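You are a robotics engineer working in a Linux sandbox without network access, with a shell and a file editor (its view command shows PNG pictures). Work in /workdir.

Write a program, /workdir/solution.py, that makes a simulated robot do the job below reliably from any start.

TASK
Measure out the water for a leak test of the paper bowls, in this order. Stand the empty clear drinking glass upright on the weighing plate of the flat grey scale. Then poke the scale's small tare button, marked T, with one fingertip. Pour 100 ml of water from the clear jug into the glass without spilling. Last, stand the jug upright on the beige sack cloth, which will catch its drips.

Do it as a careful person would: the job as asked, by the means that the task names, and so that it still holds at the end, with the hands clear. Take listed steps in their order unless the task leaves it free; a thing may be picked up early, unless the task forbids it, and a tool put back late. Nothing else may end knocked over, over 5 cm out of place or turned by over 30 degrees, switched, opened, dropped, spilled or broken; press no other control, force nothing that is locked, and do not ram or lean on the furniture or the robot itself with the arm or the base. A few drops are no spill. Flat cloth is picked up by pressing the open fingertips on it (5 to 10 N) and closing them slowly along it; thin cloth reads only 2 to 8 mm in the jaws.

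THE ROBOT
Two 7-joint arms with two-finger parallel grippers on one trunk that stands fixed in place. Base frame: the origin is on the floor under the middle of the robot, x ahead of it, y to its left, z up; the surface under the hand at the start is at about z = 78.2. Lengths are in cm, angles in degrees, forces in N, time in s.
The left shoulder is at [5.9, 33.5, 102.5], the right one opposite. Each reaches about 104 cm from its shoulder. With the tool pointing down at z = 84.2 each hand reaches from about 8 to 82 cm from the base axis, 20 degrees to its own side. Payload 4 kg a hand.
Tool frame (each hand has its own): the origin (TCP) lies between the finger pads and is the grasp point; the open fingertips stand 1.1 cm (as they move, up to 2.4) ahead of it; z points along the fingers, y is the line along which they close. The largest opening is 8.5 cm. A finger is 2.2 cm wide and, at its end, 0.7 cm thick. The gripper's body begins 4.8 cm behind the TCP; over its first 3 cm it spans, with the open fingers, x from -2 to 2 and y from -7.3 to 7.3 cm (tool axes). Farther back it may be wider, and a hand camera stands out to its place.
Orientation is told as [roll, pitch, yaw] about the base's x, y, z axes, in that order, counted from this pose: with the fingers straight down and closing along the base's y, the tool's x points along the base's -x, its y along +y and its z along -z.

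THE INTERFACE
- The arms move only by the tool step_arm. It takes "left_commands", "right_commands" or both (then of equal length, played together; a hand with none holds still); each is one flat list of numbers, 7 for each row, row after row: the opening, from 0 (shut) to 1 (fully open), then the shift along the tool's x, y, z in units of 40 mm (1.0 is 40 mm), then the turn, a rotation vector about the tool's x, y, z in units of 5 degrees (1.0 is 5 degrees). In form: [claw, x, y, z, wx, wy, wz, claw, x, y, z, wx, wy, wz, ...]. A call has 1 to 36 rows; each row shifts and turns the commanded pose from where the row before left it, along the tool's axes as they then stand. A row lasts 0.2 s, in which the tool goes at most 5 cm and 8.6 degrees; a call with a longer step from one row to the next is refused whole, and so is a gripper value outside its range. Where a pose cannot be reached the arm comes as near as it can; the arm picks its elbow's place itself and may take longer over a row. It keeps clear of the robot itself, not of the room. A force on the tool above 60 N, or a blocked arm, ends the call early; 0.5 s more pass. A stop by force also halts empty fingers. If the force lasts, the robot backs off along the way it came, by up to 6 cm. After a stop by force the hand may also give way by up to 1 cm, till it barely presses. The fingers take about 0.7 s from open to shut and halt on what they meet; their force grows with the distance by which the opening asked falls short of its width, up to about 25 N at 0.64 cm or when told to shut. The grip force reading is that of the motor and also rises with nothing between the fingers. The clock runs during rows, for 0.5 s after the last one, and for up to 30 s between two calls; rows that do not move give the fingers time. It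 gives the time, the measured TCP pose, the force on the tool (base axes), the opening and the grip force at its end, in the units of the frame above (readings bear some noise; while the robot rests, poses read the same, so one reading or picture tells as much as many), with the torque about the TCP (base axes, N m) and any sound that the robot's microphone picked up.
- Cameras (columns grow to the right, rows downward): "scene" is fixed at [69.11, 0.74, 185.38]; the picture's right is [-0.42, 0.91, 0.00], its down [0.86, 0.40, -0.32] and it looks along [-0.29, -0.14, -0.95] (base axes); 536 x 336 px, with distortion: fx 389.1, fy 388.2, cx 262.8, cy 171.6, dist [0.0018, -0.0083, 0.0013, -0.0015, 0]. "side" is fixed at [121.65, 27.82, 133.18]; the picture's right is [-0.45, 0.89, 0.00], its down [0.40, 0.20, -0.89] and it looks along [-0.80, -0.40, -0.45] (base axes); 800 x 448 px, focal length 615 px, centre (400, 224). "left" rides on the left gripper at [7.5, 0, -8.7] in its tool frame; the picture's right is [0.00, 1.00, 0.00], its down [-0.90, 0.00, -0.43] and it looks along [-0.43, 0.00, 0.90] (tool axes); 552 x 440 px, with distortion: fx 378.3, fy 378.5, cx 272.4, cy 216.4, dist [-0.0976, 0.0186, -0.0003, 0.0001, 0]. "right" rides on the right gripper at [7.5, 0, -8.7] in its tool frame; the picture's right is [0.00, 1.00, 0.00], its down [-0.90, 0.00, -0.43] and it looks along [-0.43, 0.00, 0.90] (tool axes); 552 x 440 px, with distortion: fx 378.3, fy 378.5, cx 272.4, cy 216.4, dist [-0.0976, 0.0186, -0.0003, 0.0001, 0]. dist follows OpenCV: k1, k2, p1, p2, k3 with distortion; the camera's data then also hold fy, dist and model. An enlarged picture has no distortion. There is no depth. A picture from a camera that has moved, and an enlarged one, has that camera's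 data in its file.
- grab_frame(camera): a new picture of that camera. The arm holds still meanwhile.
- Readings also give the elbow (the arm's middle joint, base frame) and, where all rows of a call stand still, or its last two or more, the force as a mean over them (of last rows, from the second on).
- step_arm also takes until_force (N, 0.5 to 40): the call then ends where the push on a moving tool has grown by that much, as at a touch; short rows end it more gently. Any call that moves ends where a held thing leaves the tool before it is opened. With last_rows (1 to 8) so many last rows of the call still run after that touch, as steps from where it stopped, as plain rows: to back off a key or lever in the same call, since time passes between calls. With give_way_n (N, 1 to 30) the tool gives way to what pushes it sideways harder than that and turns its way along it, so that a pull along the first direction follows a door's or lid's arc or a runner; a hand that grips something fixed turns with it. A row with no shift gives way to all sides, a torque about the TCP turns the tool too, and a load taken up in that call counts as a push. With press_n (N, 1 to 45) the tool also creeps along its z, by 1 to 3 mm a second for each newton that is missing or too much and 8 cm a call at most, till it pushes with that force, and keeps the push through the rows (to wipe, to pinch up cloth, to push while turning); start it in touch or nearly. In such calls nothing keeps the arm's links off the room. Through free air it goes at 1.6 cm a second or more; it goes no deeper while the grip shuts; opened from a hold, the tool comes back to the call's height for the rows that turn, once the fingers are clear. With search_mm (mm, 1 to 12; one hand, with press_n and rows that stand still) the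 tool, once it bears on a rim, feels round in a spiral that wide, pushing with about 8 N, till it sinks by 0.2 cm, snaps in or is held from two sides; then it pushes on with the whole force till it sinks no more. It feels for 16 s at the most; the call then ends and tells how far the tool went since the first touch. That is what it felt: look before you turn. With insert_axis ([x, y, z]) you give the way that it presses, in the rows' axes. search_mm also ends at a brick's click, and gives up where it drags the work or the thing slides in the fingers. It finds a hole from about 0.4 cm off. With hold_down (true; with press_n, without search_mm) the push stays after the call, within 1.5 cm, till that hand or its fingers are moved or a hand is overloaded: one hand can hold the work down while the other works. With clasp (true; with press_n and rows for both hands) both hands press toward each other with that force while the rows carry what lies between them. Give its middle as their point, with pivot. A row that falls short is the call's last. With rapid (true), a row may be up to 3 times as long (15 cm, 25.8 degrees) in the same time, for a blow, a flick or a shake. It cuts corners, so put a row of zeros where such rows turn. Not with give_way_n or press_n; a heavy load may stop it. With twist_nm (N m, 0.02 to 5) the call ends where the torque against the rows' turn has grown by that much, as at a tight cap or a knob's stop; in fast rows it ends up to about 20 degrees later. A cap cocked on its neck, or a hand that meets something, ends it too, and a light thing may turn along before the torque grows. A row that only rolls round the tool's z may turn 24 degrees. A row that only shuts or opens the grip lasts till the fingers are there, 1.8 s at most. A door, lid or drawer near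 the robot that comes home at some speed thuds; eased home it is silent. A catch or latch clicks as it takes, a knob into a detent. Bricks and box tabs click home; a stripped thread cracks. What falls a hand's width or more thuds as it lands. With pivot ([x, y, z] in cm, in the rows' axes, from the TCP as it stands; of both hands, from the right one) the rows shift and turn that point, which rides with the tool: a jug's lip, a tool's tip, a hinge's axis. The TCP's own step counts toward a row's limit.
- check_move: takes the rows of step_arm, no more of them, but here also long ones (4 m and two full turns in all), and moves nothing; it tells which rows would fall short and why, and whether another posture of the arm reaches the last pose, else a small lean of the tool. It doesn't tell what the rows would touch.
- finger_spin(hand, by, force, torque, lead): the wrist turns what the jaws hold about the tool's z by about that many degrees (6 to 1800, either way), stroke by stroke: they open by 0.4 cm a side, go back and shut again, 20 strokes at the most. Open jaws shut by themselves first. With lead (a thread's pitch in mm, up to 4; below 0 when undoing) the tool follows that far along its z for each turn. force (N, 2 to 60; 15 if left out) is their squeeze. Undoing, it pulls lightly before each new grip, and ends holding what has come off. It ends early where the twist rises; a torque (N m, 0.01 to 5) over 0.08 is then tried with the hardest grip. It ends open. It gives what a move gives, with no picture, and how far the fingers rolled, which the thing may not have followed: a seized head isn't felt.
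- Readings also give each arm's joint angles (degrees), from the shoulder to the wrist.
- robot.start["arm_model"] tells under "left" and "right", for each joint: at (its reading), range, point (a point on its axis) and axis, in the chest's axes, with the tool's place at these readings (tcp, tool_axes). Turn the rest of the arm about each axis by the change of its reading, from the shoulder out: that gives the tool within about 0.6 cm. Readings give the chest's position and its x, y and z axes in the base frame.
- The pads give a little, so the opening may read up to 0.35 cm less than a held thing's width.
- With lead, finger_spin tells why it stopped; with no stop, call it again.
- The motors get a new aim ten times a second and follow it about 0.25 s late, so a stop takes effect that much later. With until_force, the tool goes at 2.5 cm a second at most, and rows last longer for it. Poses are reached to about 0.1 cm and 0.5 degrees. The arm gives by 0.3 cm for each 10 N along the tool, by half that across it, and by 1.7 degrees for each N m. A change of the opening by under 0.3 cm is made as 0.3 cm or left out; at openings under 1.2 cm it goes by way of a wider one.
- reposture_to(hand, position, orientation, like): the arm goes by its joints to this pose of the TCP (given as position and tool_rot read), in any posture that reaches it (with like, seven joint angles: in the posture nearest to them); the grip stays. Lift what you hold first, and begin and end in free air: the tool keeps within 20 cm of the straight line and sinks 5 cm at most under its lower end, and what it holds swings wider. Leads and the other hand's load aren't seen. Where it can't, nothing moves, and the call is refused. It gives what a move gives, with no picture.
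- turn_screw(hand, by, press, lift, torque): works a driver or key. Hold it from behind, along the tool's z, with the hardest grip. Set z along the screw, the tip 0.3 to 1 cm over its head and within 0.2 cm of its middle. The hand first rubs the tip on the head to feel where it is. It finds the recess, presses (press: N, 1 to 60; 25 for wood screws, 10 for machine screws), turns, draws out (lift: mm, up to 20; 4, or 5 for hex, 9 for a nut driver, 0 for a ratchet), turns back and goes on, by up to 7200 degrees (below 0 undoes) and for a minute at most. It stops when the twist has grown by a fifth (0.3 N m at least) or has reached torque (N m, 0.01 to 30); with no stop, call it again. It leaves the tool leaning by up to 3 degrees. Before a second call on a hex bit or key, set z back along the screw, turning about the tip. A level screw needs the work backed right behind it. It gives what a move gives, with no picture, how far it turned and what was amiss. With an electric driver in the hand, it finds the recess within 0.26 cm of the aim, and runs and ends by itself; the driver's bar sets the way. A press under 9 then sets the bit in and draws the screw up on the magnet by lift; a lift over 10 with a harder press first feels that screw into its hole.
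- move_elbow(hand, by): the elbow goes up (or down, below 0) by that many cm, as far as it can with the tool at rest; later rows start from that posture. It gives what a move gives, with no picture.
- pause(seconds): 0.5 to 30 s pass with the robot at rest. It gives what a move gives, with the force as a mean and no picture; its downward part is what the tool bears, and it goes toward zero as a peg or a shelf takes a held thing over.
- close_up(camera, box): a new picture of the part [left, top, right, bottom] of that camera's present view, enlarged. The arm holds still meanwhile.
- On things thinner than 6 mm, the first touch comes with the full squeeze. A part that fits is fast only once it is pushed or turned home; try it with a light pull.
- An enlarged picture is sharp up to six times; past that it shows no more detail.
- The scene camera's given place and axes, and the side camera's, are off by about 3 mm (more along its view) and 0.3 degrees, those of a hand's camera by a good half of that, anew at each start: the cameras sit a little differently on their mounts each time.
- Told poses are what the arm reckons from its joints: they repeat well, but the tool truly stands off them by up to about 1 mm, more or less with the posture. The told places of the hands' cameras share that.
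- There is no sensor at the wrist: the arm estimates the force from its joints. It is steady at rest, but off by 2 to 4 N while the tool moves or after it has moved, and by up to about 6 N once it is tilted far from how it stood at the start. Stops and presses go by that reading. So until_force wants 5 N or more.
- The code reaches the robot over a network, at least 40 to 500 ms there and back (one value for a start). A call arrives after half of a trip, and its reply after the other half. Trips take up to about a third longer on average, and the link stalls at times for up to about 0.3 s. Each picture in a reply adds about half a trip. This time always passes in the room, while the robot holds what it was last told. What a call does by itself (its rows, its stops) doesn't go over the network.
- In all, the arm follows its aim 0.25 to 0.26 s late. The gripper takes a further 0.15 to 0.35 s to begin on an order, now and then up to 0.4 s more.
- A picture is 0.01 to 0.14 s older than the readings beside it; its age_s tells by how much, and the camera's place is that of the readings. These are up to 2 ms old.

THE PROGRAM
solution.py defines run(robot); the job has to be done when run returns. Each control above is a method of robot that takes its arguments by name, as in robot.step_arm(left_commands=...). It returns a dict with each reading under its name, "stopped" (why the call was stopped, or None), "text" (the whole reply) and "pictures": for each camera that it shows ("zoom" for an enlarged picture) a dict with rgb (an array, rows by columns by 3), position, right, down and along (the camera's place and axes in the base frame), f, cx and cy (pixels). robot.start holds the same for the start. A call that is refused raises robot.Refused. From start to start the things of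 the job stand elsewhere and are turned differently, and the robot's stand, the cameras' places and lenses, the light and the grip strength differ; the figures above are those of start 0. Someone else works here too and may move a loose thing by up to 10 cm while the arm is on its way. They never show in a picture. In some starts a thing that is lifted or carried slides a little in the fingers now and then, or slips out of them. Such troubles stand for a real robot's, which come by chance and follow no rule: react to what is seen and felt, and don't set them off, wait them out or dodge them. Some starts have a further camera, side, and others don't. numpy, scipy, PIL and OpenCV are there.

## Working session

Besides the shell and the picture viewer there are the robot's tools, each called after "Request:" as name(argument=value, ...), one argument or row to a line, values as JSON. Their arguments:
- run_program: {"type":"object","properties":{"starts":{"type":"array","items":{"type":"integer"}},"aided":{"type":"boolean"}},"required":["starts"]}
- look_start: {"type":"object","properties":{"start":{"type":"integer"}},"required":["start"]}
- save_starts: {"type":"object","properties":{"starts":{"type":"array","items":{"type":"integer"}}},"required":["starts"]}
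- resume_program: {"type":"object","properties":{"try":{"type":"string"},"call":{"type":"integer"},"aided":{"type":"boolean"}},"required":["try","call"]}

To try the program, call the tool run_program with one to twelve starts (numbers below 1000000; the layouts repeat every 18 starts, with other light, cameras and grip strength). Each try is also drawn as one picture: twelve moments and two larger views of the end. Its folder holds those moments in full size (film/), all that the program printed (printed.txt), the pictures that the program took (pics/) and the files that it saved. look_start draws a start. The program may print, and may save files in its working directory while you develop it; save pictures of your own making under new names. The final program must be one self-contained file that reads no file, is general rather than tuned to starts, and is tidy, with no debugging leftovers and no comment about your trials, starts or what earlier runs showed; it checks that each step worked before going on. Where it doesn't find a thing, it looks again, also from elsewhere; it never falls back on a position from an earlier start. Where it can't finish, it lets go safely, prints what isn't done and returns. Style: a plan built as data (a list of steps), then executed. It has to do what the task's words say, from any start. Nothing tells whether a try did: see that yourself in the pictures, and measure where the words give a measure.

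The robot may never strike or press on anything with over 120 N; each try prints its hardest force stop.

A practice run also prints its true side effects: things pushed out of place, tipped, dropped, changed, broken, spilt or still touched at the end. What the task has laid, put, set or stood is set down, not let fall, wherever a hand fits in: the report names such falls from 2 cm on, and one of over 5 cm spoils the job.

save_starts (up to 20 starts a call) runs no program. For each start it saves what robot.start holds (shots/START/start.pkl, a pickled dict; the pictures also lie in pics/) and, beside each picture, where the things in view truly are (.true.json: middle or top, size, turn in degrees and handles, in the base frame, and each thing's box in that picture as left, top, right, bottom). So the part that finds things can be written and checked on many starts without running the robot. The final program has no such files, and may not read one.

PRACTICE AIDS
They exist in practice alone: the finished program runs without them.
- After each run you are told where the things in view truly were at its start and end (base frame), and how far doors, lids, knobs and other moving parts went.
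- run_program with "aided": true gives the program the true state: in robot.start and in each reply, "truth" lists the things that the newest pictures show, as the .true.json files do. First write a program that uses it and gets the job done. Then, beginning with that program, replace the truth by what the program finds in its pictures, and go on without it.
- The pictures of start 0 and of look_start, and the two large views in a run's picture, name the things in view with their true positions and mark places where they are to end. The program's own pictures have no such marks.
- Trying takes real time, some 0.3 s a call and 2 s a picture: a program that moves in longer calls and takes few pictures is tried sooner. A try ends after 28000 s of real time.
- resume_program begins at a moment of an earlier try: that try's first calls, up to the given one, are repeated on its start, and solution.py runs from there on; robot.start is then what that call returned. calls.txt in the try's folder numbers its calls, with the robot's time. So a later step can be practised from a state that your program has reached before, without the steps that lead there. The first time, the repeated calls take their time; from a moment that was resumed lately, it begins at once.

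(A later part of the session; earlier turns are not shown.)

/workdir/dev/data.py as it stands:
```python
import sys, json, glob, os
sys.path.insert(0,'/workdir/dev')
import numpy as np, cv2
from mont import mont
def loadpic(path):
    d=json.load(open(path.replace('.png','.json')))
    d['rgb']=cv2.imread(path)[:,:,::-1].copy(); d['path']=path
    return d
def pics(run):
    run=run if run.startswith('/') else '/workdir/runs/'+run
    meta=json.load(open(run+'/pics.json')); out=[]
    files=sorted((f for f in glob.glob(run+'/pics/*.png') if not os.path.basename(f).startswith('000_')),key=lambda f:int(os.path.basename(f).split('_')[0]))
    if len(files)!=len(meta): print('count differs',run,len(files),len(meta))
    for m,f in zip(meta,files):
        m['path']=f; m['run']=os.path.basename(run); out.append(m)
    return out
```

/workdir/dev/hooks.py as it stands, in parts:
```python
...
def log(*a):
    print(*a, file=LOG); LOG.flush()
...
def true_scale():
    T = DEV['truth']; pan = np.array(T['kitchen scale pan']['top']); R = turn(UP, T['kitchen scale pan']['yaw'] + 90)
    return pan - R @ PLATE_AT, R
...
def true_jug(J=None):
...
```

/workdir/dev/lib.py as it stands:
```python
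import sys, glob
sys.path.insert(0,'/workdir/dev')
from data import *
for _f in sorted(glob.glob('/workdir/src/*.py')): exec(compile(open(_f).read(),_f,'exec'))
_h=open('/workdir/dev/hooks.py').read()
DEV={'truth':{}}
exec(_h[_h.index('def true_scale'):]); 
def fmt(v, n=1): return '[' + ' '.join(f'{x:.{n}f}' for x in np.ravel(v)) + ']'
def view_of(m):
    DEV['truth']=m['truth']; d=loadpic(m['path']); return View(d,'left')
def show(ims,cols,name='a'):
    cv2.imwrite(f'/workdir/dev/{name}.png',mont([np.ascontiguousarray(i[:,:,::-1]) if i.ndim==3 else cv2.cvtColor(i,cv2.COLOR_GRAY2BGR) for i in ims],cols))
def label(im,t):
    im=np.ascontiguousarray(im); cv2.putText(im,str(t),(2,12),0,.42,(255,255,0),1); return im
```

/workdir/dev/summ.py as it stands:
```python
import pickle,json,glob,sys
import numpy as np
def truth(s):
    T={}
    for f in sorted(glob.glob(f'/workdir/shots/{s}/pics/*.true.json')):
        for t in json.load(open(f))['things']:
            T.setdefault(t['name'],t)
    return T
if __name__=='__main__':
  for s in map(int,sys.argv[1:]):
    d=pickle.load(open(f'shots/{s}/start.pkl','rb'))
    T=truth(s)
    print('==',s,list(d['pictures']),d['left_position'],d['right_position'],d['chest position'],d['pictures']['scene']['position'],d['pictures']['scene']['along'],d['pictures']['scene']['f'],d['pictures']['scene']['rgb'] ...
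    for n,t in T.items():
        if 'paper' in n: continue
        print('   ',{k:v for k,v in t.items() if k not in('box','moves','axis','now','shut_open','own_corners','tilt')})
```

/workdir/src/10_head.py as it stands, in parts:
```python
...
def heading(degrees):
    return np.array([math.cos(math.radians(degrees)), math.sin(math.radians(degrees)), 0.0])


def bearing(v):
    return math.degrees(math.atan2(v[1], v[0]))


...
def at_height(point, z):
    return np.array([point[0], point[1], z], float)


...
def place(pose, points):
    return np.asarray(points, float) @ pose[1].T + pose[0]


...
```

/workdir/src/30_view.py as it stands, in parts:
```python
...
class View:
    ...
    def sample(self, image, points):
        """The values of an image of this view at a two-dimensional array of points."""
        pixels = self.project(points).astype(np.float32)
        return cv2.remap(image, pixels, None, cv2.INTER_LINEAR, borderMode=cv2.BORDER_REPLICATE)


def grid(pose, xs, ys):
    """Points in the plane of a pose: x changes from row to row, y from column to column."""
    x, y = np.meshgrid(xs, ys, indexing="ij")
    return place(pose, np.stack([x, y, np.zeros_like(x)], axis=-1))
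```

View /workdir/start0/pics/000_side.png

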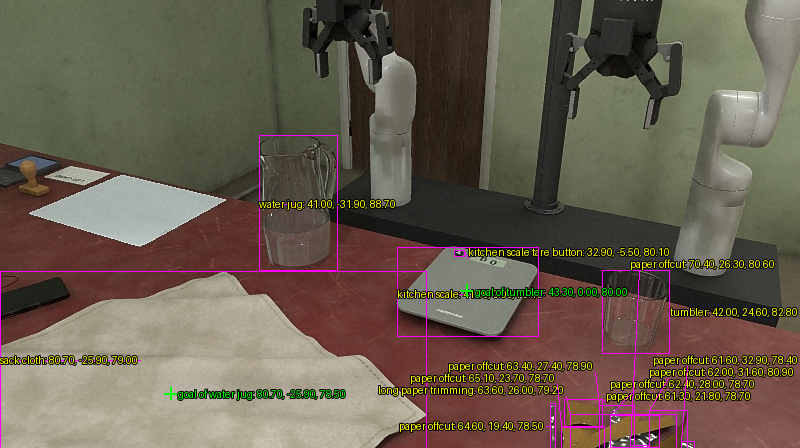

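View /workdir/start0/pics/000_scene.png

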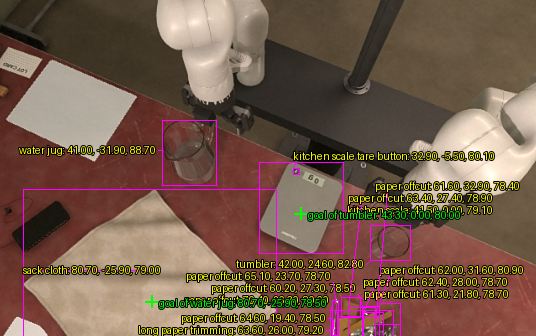

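```bash
cd /workdir && cat > dev/t.py <<'E'
from lib import *
for r in ('014_start16','018_start6','019_start6'):
    P=pics(r)
    print(r,len(P))
    print([ (i,m['who'].split('>')[-2:],m['name'][:1]) for i,m in enumerate(P)][:45])
E
cd dev && python3 t.py
```

```text
014_start16 84
[(0, ['look_for_scale', 'search'], 'g'), (1, ['look_for_glass', 'search'], 'g'), (2, ['carry_out', 'stand_glass'], 'g'), (3, ['carry_out', 'stand_glass'], 'g'), (4, ['carry_out', 'stand_glass'], 'g'), (5, ['carry_out', 'stand_glass'], 'g'), (6, ['stand_glass', 'look_over_scale'], 'g'), (7, ['carry_out', 'tare'], 'g'), (8, ['carry_out', 'tare'], 'g'), (9, ['carry_out', 'tare'], 'g'), (10, ['tare', 'look_over_scale'], 'g'), (11, ['tare', 'weigh'], 'c'), (12, ['look_at_cloth', 'search'], 'g'), (13, ['look_for_jug', 'search'], 'g'), (14, ['carry_out', 'take_jug'], 'g'), (15, ['carry_out', 'take_jug'], 'g'), (16, ['take_jug', 'see_jug'], 'g'), (17, ['take_jug', 'see_jug'], 'c'), (18, ['measure_hold', 'see_jug'], 'g'), (19, ['measure_hold', 'see_jug'], 'c'), (20, ['measure_hold', 'see_jug'], 'g'), (21, ['measure_hold', 'see_jug'], 'c'), (22, ['measure_hold', 'see_jug'], 'g'), (23, ['measure_hold', 'see_jug'], 'c'), (24, ['measure_hold', 'see_jug'], 'g'), (25, ['measure_hold', 'see_jug'], 'c'), (26, ['measure_hold', 'see_jug'], 'g'), (27, ['measure_hold', 'see_jug'], 'c'), (28, ['measure_hold', 'see_jug'], 'g'), (29, ['measure_hold', 'see_jug'], 'c'), (30, ['pour', '_fill'], 'g'), (31, ['pour', '_fill'], 'c'), (32, ['_fill', 'see_jug'], 'g'), (33, ['_fill', 'see_jug'], 'c'), (34, ['pour', '_fill'], 'c'), (35, ['_fill', 'see_jug'], 'g'), (36, ['_fill', 'see_jug'], 'c'), (37, ['pour', '_fill'], 'c'), (38, ['_fill', 'see_jug'], 'g'), (39, ['_fill', 'see_jug'], 'c'), (40, ['pour', '_fill'], 'c'), (41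, ['_fill', 'see_jug'], 'g'), (42, ['_fill', 'see_jug'], 'c'), (43, ['pour', '_fill'], 'c'), (44, ['_fill', 'see_jug'], 'g')]
018_start6 13
[(0, ['_run_module_as_main', '_run_code'], 'g'), (1, ['_run_module_as_main', '_run_code'], 'g'), (2, ['_run_module_as_main', '_run_code'], 'g'), (3, ['_run_code', 'see_jug'], 'g'), (4, ['_run_code', 'see_jug'], 'c'), (5, ['_run_module_as_main', '_run_code'], 'g'), (6, ['_run_module_as_main', '_run_code'], 'g'), (7, ['_run_code', 'see_jug'], 'g'), (8, ['_run_code', 'see_jug'], 'c'), (9, ['_run_module_as_main', '_run_code'], 'g'), (10, ['_run_module_as_main', '_run_code'], 'g'), (11, ['_run_code', 'see_jug'], 'g'), (12, ['_run_code', 'see_jug'], 'c')]
019_start6 8
[(0, ['_run_module_as_main', '_run_code'], 'g'), (1, ['_run_module_as_main', '_run_code'], 'g'), (2, ['_run_module_as_main', '_run_code'], 'g'), (3, ['_run_module_as_main', '_run_code'], 'g'), (4, ['_run_module_as_main', '_run_code'], 'g'), (5, ['_run_module_as_main', '_run_code'], 'g'), (6, ['_run_module_as_main', '_run_code'], 'g'), (7, ['_run_module_as_main', '_run_code'], 'g')]
```

```bash
cd /workdir/dev && cat > t.py <<'E'
from lib import *
P=pics('014_start16')
show([label(view_of(P[i]).rgb.copy(),i) for i in (0,1,2,6,12,13,16,22,30)],3)
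E
python3 t.py
```

```text
(no output)
```

View /workdir/dev/a.png

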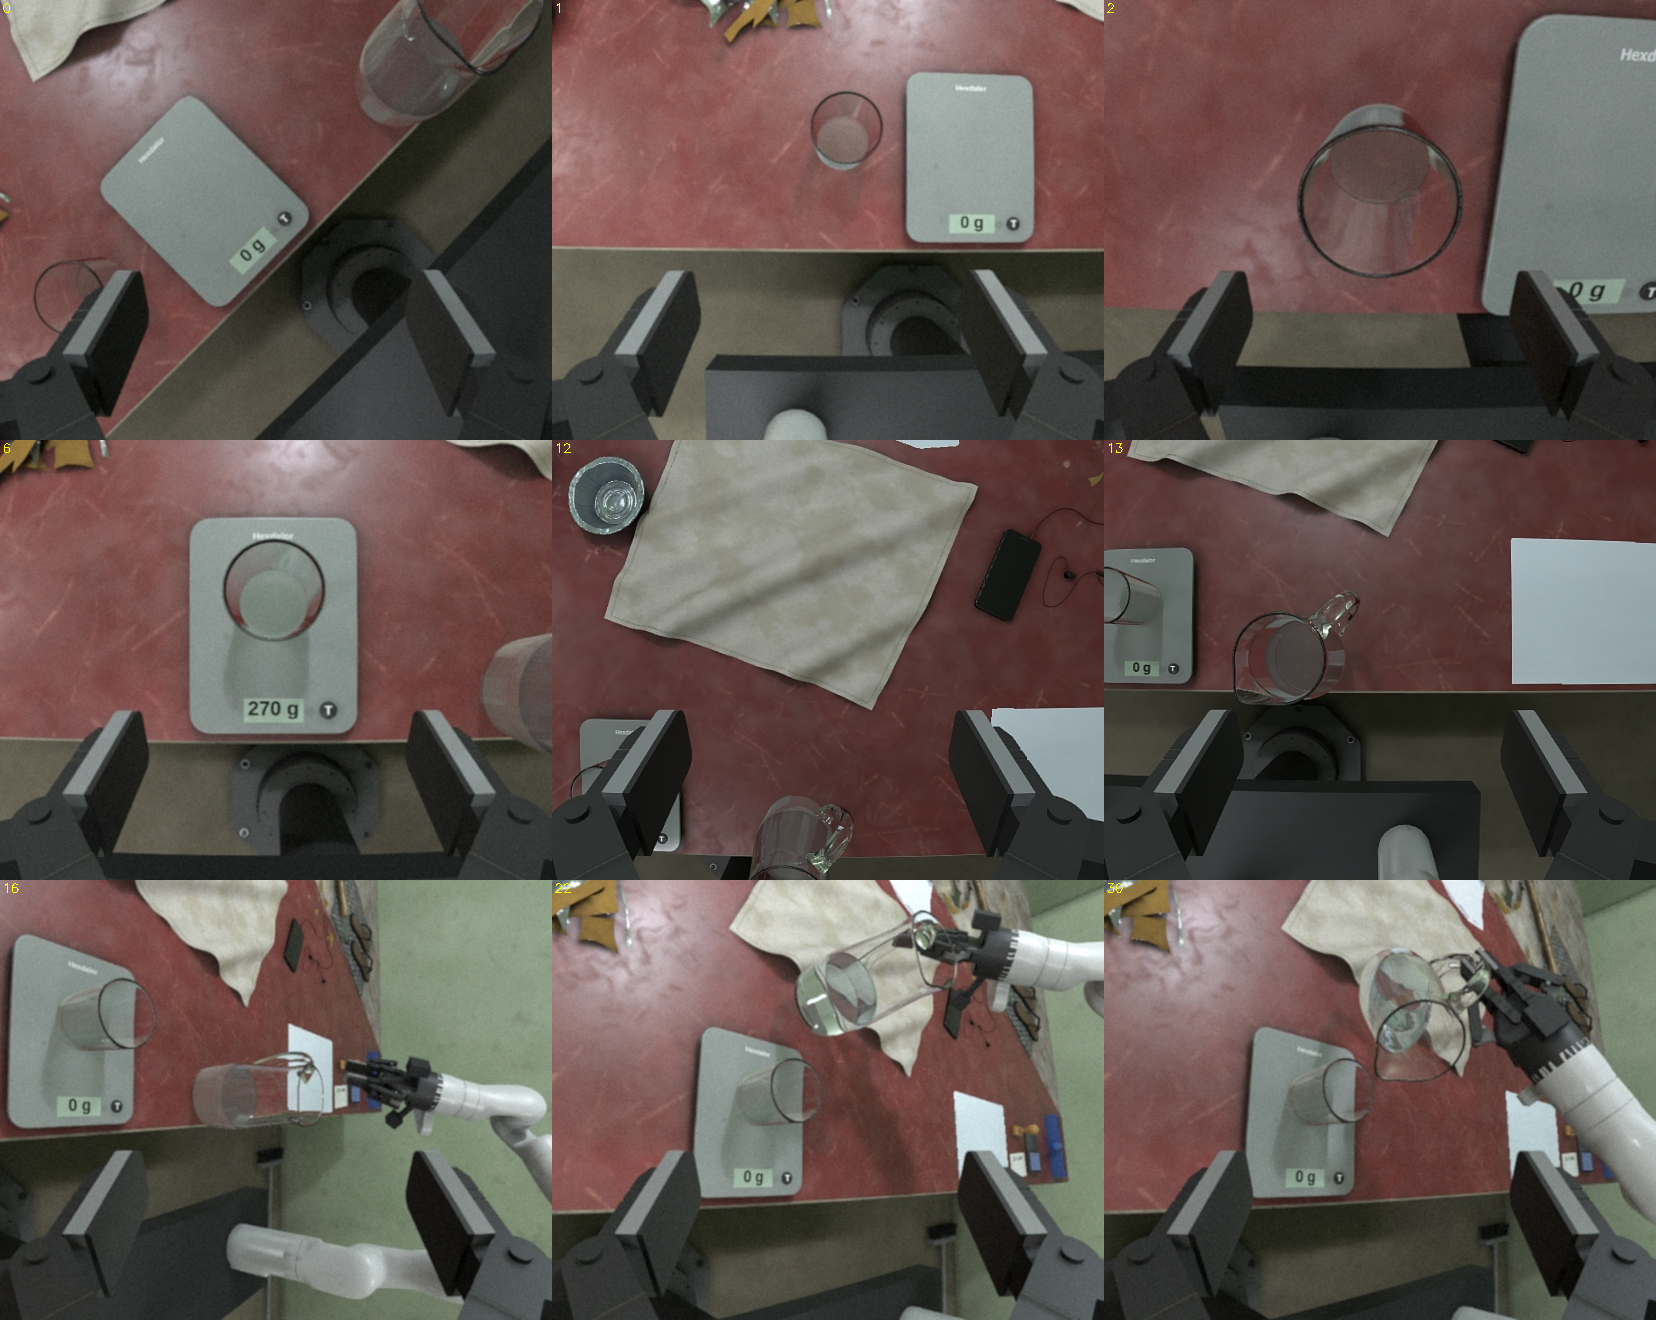

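```bash
cd /workdir/dev && cat > t.py <<'E'
from lib import *
ims=[]
for r in ('014_start16','014_start3'):
  for i,m in enumerate(pics(r)):
    w=m['who'].split('>')[-1]
    if (m['name']=='close_up' and w in('_fill','weigh')) or w=='look_over_scale':
        v=view_of(m); s=true_scale()
        im=v.sample(v.rgb,grid(s,np.arange(-6.9,-10.3,-1/30),np.arange(3.6,-3.6,-1/30)))
        ims.append(label(im,f'{r[-2:]} {i}'))
show(ims[:5]+ims[12:48],6)
E
python3 t.py
```

```text
(no output)
```

View /workdir/dev/a.png

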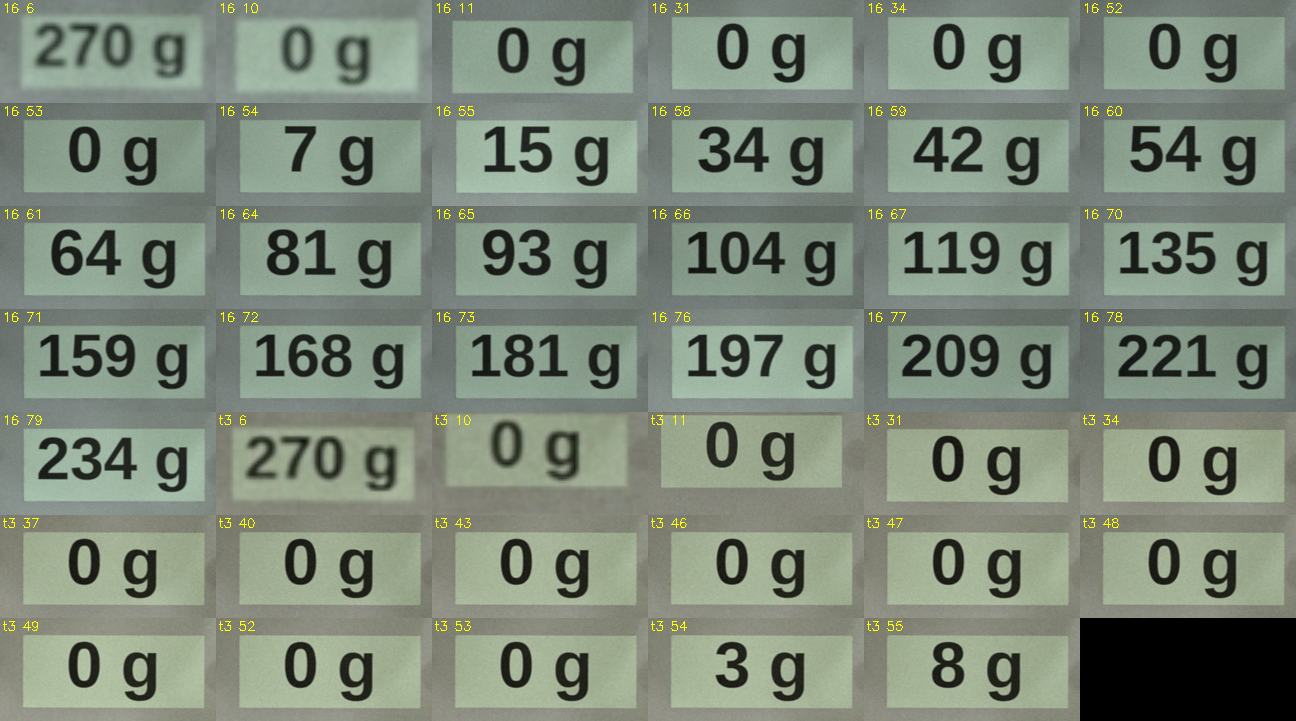

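```bash
cd /workdir/dev && cat > glyphs.py <<'E'
from lib import *
P=pics('014_start16')
lab={53:'0',54:'7',55:'15',58:'34',59:'42',60:'54',61:'64',64:'81',65:'93',66:'104',67:'119',70:'135',71:'159',72:'168',73:'181',76:'197',77:'209',78:'221',79:'234'}
acc={}
for i,t in lab.items():
    v=view_of(P[i]); s=true_scale()
    g=cv2.cvtColor(v.sample(v.rgb,grid(s,np.arange(-6.9,-10.3,-1/30),np.arange(3.6,-3.6,-1/30))),cv2.COLOR_RGB2GRAY)
    ink=(g<0.55*np.median(g)).astype(np.uint8)
    n,L,st,_=cv2.connectedComponentsWithStats(ink)
    b=sorted([x for x in st[1:].tolist() if x[3]>25])
    print(t,[x[:4] for x in b])
    if len(b)==len(t)+1:
        for c,(x,y,w,h,a) in zip(t+'g',b):
            acc.setdefault(c,[]).append(cv2.resize(ink[y:y+h,x:x+w].astype(np.float32),(7,10),interpolation=cv2.INTER_AREA))
for r in range(10):
    print('|'.join(''.join(' +#'[int(round(2*v))] for v in np.mean(acc[c],0)[r]) for c in '0123456789g'))
E
python3 glyphs.py
cat > t.py <<'E'
from lib import *
ims=[]
for r in ('013_start6','014_start16','014_start3'):
  for i,m in enumerate(pics(r)):
    if 'look_for_jug' in m['who']:
        v=view_of(m); j=true_jug(); 
        im=v.sample(v.rgb,grid((at_height(j[0],99.2),j[1]),np.arange(12,-8,-1/25),np.arange(8,-8,-1/25))).copy()
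        for a in range(-7,12):
            for b in range(-7,8): cv2.circle(im,(int((8-b)*25),int((12-a)*25)),1,(255,255,0) if a and b else (0,255,255),-1)
        ims.append(label(im,f'{r[-2:]} {i}'))
show(ims[:8],4)
E
python3 t.py
```

```text
0 [[70, 24, 30, 45], [124, 34, 32, 48]]
7 [[69, 23, 31, 45], [124, 33, 33, 49]]
15 [[53, 24, 30, 45], [88, 24, 32, 45], [143, 34, 33, 49]]
34 [[51, 24, 31, 45], [86, 24, 34, 45], [143, 34, 31, 48]]
42 [[50, 24, 34, 44], [87, 24, 31, 44], [142, 34, 32, 48]]
54 [[51, 23, 31, 46], [86, 23, 35, 45], [143, 34, 32, 48]]
64 [[52, 24, 30, 45], [87, 24, 34, 45], [143, 34, 32, 48]]
81 [[51, 24, 32, 45], [90, 24, 29, 44], [143, 34, 32, 48]]
93 [[51, 24, 31, 45], [87, 24, 31, 45], [142, 34, 32, 48]]
104 [[41, 26, 27, 41], [73, 26, 28, 42], [105, 26, 32, 41], [157, 36, 30, 44]]
119 [[41, 26, 27, 41], [75, 26, 27, 41], [107, 26, 28, 42], [157, 36, 30, 44]]
135 [[41, 26, 27, 41], [72, 26, 29, 42], [106, 26, 29, 42], [157, 36, 30, 44]]
159 [[41, 26, 27, 41], [73, 26, 29, 42], [106, 26, 29, 42], [157, 35, 30, 45]]
168 [[41, 26, 27, 41], [73, 26, 28, 42], [106, 26, 29, 42], [157, 35, 30, 45]]
181 [[41, 26, 27, 41], [73, 26, 29, 42], [108, 26, 27, 41], [157, 35, 30, 45]]
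197 [[41, 26, 27, 41], [73, 26, 28, 42], [107, 26, 27, 41], [157, 35, 30, 45]]
209 [[39, 26, 28, 41], [73, 26, 28, 42], [106, 26, 29, 42], [157, 36, 29, 44]]
221 [[39, 26, 28, 41], [73, 26, 28, 41], [108, 26, 27, 41], [157, 36, 30, 44]]
234 [[39, 26, 28, 41], [72, 26, 29, 42], [105, 26, 31, 41], [157, 35, 30, 45]]
 +###+ | +##+  | +###+ | +###+ |   +#+ |+#####+| +###+ |#######| +###+ | +###+ | +##++#
+#+++#+|+###+  |+#+++#+|+#+++#+|   ### |+#++++ | ##++#+|+++++##|+#+ +#+|+#++##+|+#+ +##
##   #+|+ +#+  |++   ##|++   ##|  ++## |+#     |+#     |    +#+|+#   #+|##   #+|##   ##
##   ##|  +#+  |     #+|    +#+|  # ## |+#+++  |## ++  |    #+ |+#+ +#+|##   ##|##   ##
##   ##|  +#+  |    ##+|  +##+ | #+ ## |######+|######+|   +#  | +###+ |##+ +##|##   ##
##   ##|  +#+  |   ##+ |   +##+|+#  ## |++   ##|##+ +##|   #+  |+#+++#+| ######|+#+ +##
##   ##|  +#+  | +##   |     ##|#+++##+|     ##|##   ##|  +#   |##   ##|  ++ ##| ###+##
+#   #+|  +#+  | ##    |+#   ##|#######|++   ##|+#   ##|  ##   |##   ##| +   #+|     ##
+##+## |  +#+  |##+++++|+#+++#+|    ## |+#++##+|+##++#+| +#+   |+#+ +#+|+#++## |+#+ +#+
 +###+ |#######|#######| +###+ |    ## | +###+ | +###+ | +#+   | +###+ | +##+  | +###+ 
```

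View /workdir/dev/a.png

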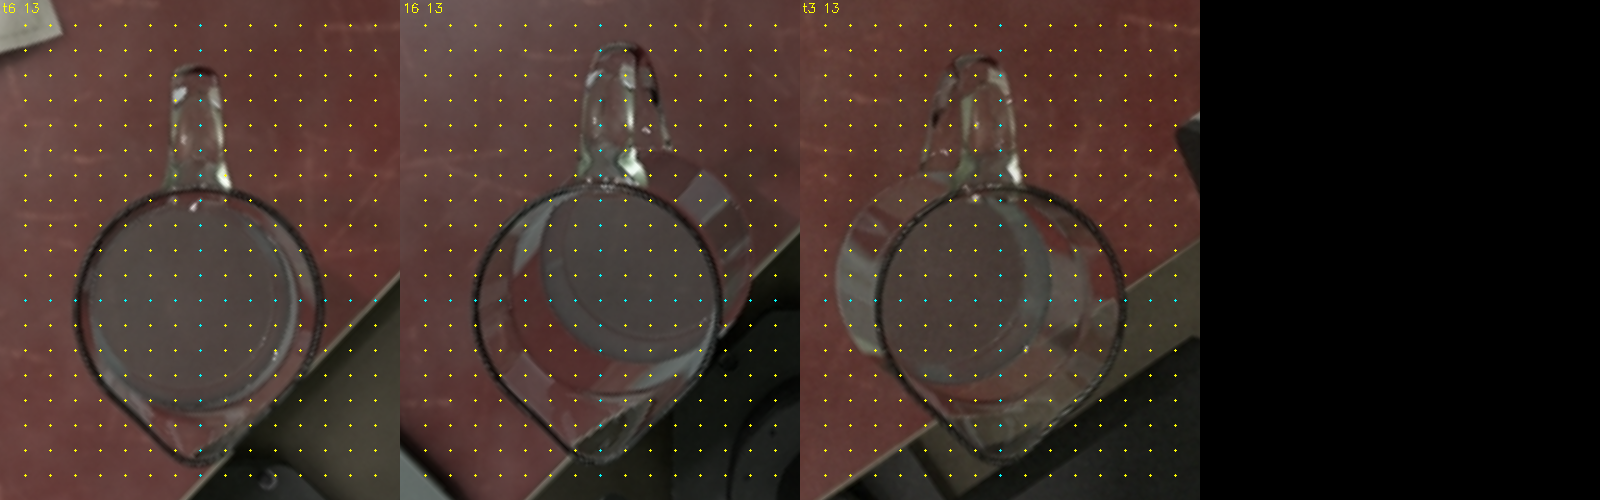

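```bash
cd /workdir/dev && cat > t.py <<'E'
from lib import *
np.set_printoptions(precision=2,suppress=True,linewidth=200)
A=np.arange(-180,180,7.5); R=np.arange(4.0,7.2,0.02); out=[]
for r in ('013_start6','014_start16','014_start3'):
  for i,m in enumerate(pics(r)):
    if 'look_for_jug' in m['who']:
        v=view_of(m); j=true_jug(); f=(at_height(j[0],99.2),j[1])
        g=np.log(cv2.cvtColor(v.rgb,cv2.COLOR_RGB2GRAY).astype(np.float32)+8)
        b=cv2.morphologyEx(cv2.GaussianBlur(g,(0,0),0.8),cv2.MORPH_BLACKHAT,np.ones((7,7),np.uint8))
        P=np.array([[ -heading(a)*q for q in R] for a in A])
        s=v.sample(b,place(f,P)); rr=R[s.argmax(1)]; st=s.max(1)
        print(r); print(np.c_[rr[24:],rr[24:0:-1],st[24:],st[24:0:-1]].T)
print(A[24:])
E
python3 t.py
cat > t.py <<'E'
from lib import *
from summ import truth
import pickle
for s in range(18):
    T=truth(s); sc=T['kitchen scale']['centre']; c=np.array(T['sack cloth']['corners'])[:,:2].astype(np.float32)
    J=T['water jug']; DEV['truth']=T; j=true_jug()
    d=lambda p:-cv2.pointPolygonTest(c,(float(p[0]),float(p[1])),True)
    print(s,'scale',sc[:2],'jug',fmt(j[0][:2]),'%5.0f'%bearing(j[1][:,0]),'cloth dist now %.0f nominal %.0f'%(d(j[0]),d([44,sc[1]-26])),'glass',T['tumbler']['centre'][:2],'cloth',T['sack cloth']['centre'][:2], 'top',T['sack cloth']['top_z'])
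E
python3 t.py
```

```text
013_start6
[[6.22 6.2  6.4  6.78 4.34 5.42 5.34 5.36 5.6  5.02 6.08 4.76 4.86 4.76 4.72 4.64 4.64 4.6  4.56 4.56 4.5  4.52 4.38 4.38]
 [6.22 6.38 5.98 5.54 5.32 5.2  5.16 5.12 5.06 5.04 4.94 4.92 4.86 4.82 4.74 4.68 4.6  4.6  4.58 4.52 4.46 4.44 4.42 4.38]
 [0.32 0.22 0.32 0.21 0.15 0.19 0.19 0.23 0.3  0.46 0.27 0.32 0.38 0.39 0.36 0.45 0.48 0.59 0.37 0.51 0.56 0.54 0.29 0.46]
 [0.32 0.55 0.53 0.61 0.64 0.66 0.64 0.67 0.82 0.7  0.82 0.73 0.68 0.47 0.61 0.82 0.75 0.73 0.52 0.59 0.54 0.57 0.37 0.42]]
014_start16
[[5.28 5.22 4.66 4.   5.5  5.46 5.3  5.24 5.14 5.14 5.48 4.82 4.78 4.76 4.76 4.7  4.72 4.7  4.66 4.62 4.62 4.68 4.64 4.68]
 [5.28 5.94 5.94 5.56 5.32 5.18 5.14 5.18 5.1  5.08 5.06 4.98 4.96 4.86 4.84 4.82 4.74 4.72 4.68 4.62 4.62 4.6  4.78 4.82]
 [0.27 0.31 0.19 0.32 0.44 0.09 0.07 0.07 0.49 0.9  0.68 0.51 0.56 0.57 0.58 0.49 0.55 0.55 0.77 0.46 0.46 0.48 0.43 0.2 ]
 [0.27 0.24 0.72 0.72 0.71 0.6  0.6  0.81 0.69 0.75 0.86 0.83 0.66 0.81 0.56 0.5  0.56 0.55 0.45 0.4  0.33 0.38 0.19 0.16]]
014_start3
[[5.88 5.68 6.28 5.62 6.14 5.72 5.16 6.12 6.46 5.02 4.96 4.96 4.94 4.92 4.88 4.78 4.7  4.68 4.64 4.56 4.5  4.52 4.56 4.52]
 [5.88 6.32 5.74 7.18 5.18 5.12 5.08 5.   5.   4.98 4.92 4.9  4.86 4.78 4.74 4.72 4.68 4.58 4.62 4.56 4.56 4.54 4.5  4.4 ]
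 [0.32 0.18 0.15 0.11 0.13 0.19 0.16 0.18 0.17 0.28 0.57 0.37 0.46 0.28 0.39 0.4  0.45 0.45 0.48 0.6  0.67 0.6  0.42 0.33]
 [0.32 0.46 0.38 0.41 0.61 0.56 0.63 0.71 0.52 0.49 0.42 0.52 0.51 0.42 0.48 0.48 0.32 0.33 0.41 0.46 0.47 0.46 0.17 0.39]]
[  0.    7.5  15.   22.5  30.   37.5  45.   52.5  60.   67.5  75.   82.5  90.   97.5 105.  112.5 120.  127.5 135.  142.5 150.  157.5 165.  172.5]
0 scale [41.5, 0.0] jug [43.2 -32.1]   174 cloth dist now 13 nominal 14 glass [42.0, 24.6] cloth [80.7, -25.9] top 81.4
1 scale [41.5, 5.0] jug [43.5 -17.3]  -164 cloth dist now 16 nominal 14 glass [37.8, 26.5] cloth [80.7, -20.9] top 81.4
2 scale [46.5, 5.0] jug [38.3 -29.9]    -4 cloth dist now 21 nominal 19 glass [51.9, 21.3] cloth [85.7, -20.9] top 81.4
3 scale [36.5, 0.0] jug [32.2 -32.8]   -35 cloth dist now 18 nominal 9 glass [30.0, 43.5] cloth [75.7, -25.9] top 81.4
4 scale [41.5, 5.0] jug [44.6 -23.7]   -88 cloth dist now 13 nominal 14 glass [39.1, 35.5] cloth [80.7, -20.9] top 81.4
5 scale [41.5, 5.0] jug [45.4 -39.9]    87 cloth dist now 10 nominal 14 glass [44.8, 24.3] cloth [80.7, -20.9] top 81.4
6 scale [41.5, 5.0] jug [37.9 -28.5]   -46 cloth dist now 17 nominal 14 glass [46.4, 24.0] cloth [80.7, -20.9] top 81.4
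7 scale [36.5, 0.0] jug [37.6 -31.4]   165 cloth dist now 14 nominal 9 glass [34.9, 16.6] cloth [75.7, -25.9] top 81.4
8 scale [41.5, 5.0] jug [39.3 -30.7]   133 cloth dist now 15 nominal 14 glass [42.9, 42.5] cloth [80.7, -20.9] top 81.4
9 scale [46.5, 5.0] jug [46.4 -17.6]    17 cloth dist now 18 nominal 19 glass [38.5, 23.1] cloth [85.7, -20.9] top 81.4
10 scale [41.5, 10.0] jug [46.8 -34.2]    96 cloth dist now 9 nominal 14 glass [34.0, 35.2] cloth [80.7, -15.9] top 81.4Traceback (most recent call last):
  File "/workdir/dev/t.py", line 5, in <module>
    T=truth(s); sc=T['kitchen scale']['centre']; c=np.array(T['sack cloth']['corners'])[:,:2].astype(np.float32)
                   ~^^^^^^^^^^^^^^^^^
KeyError: 'kitchen scale'
```

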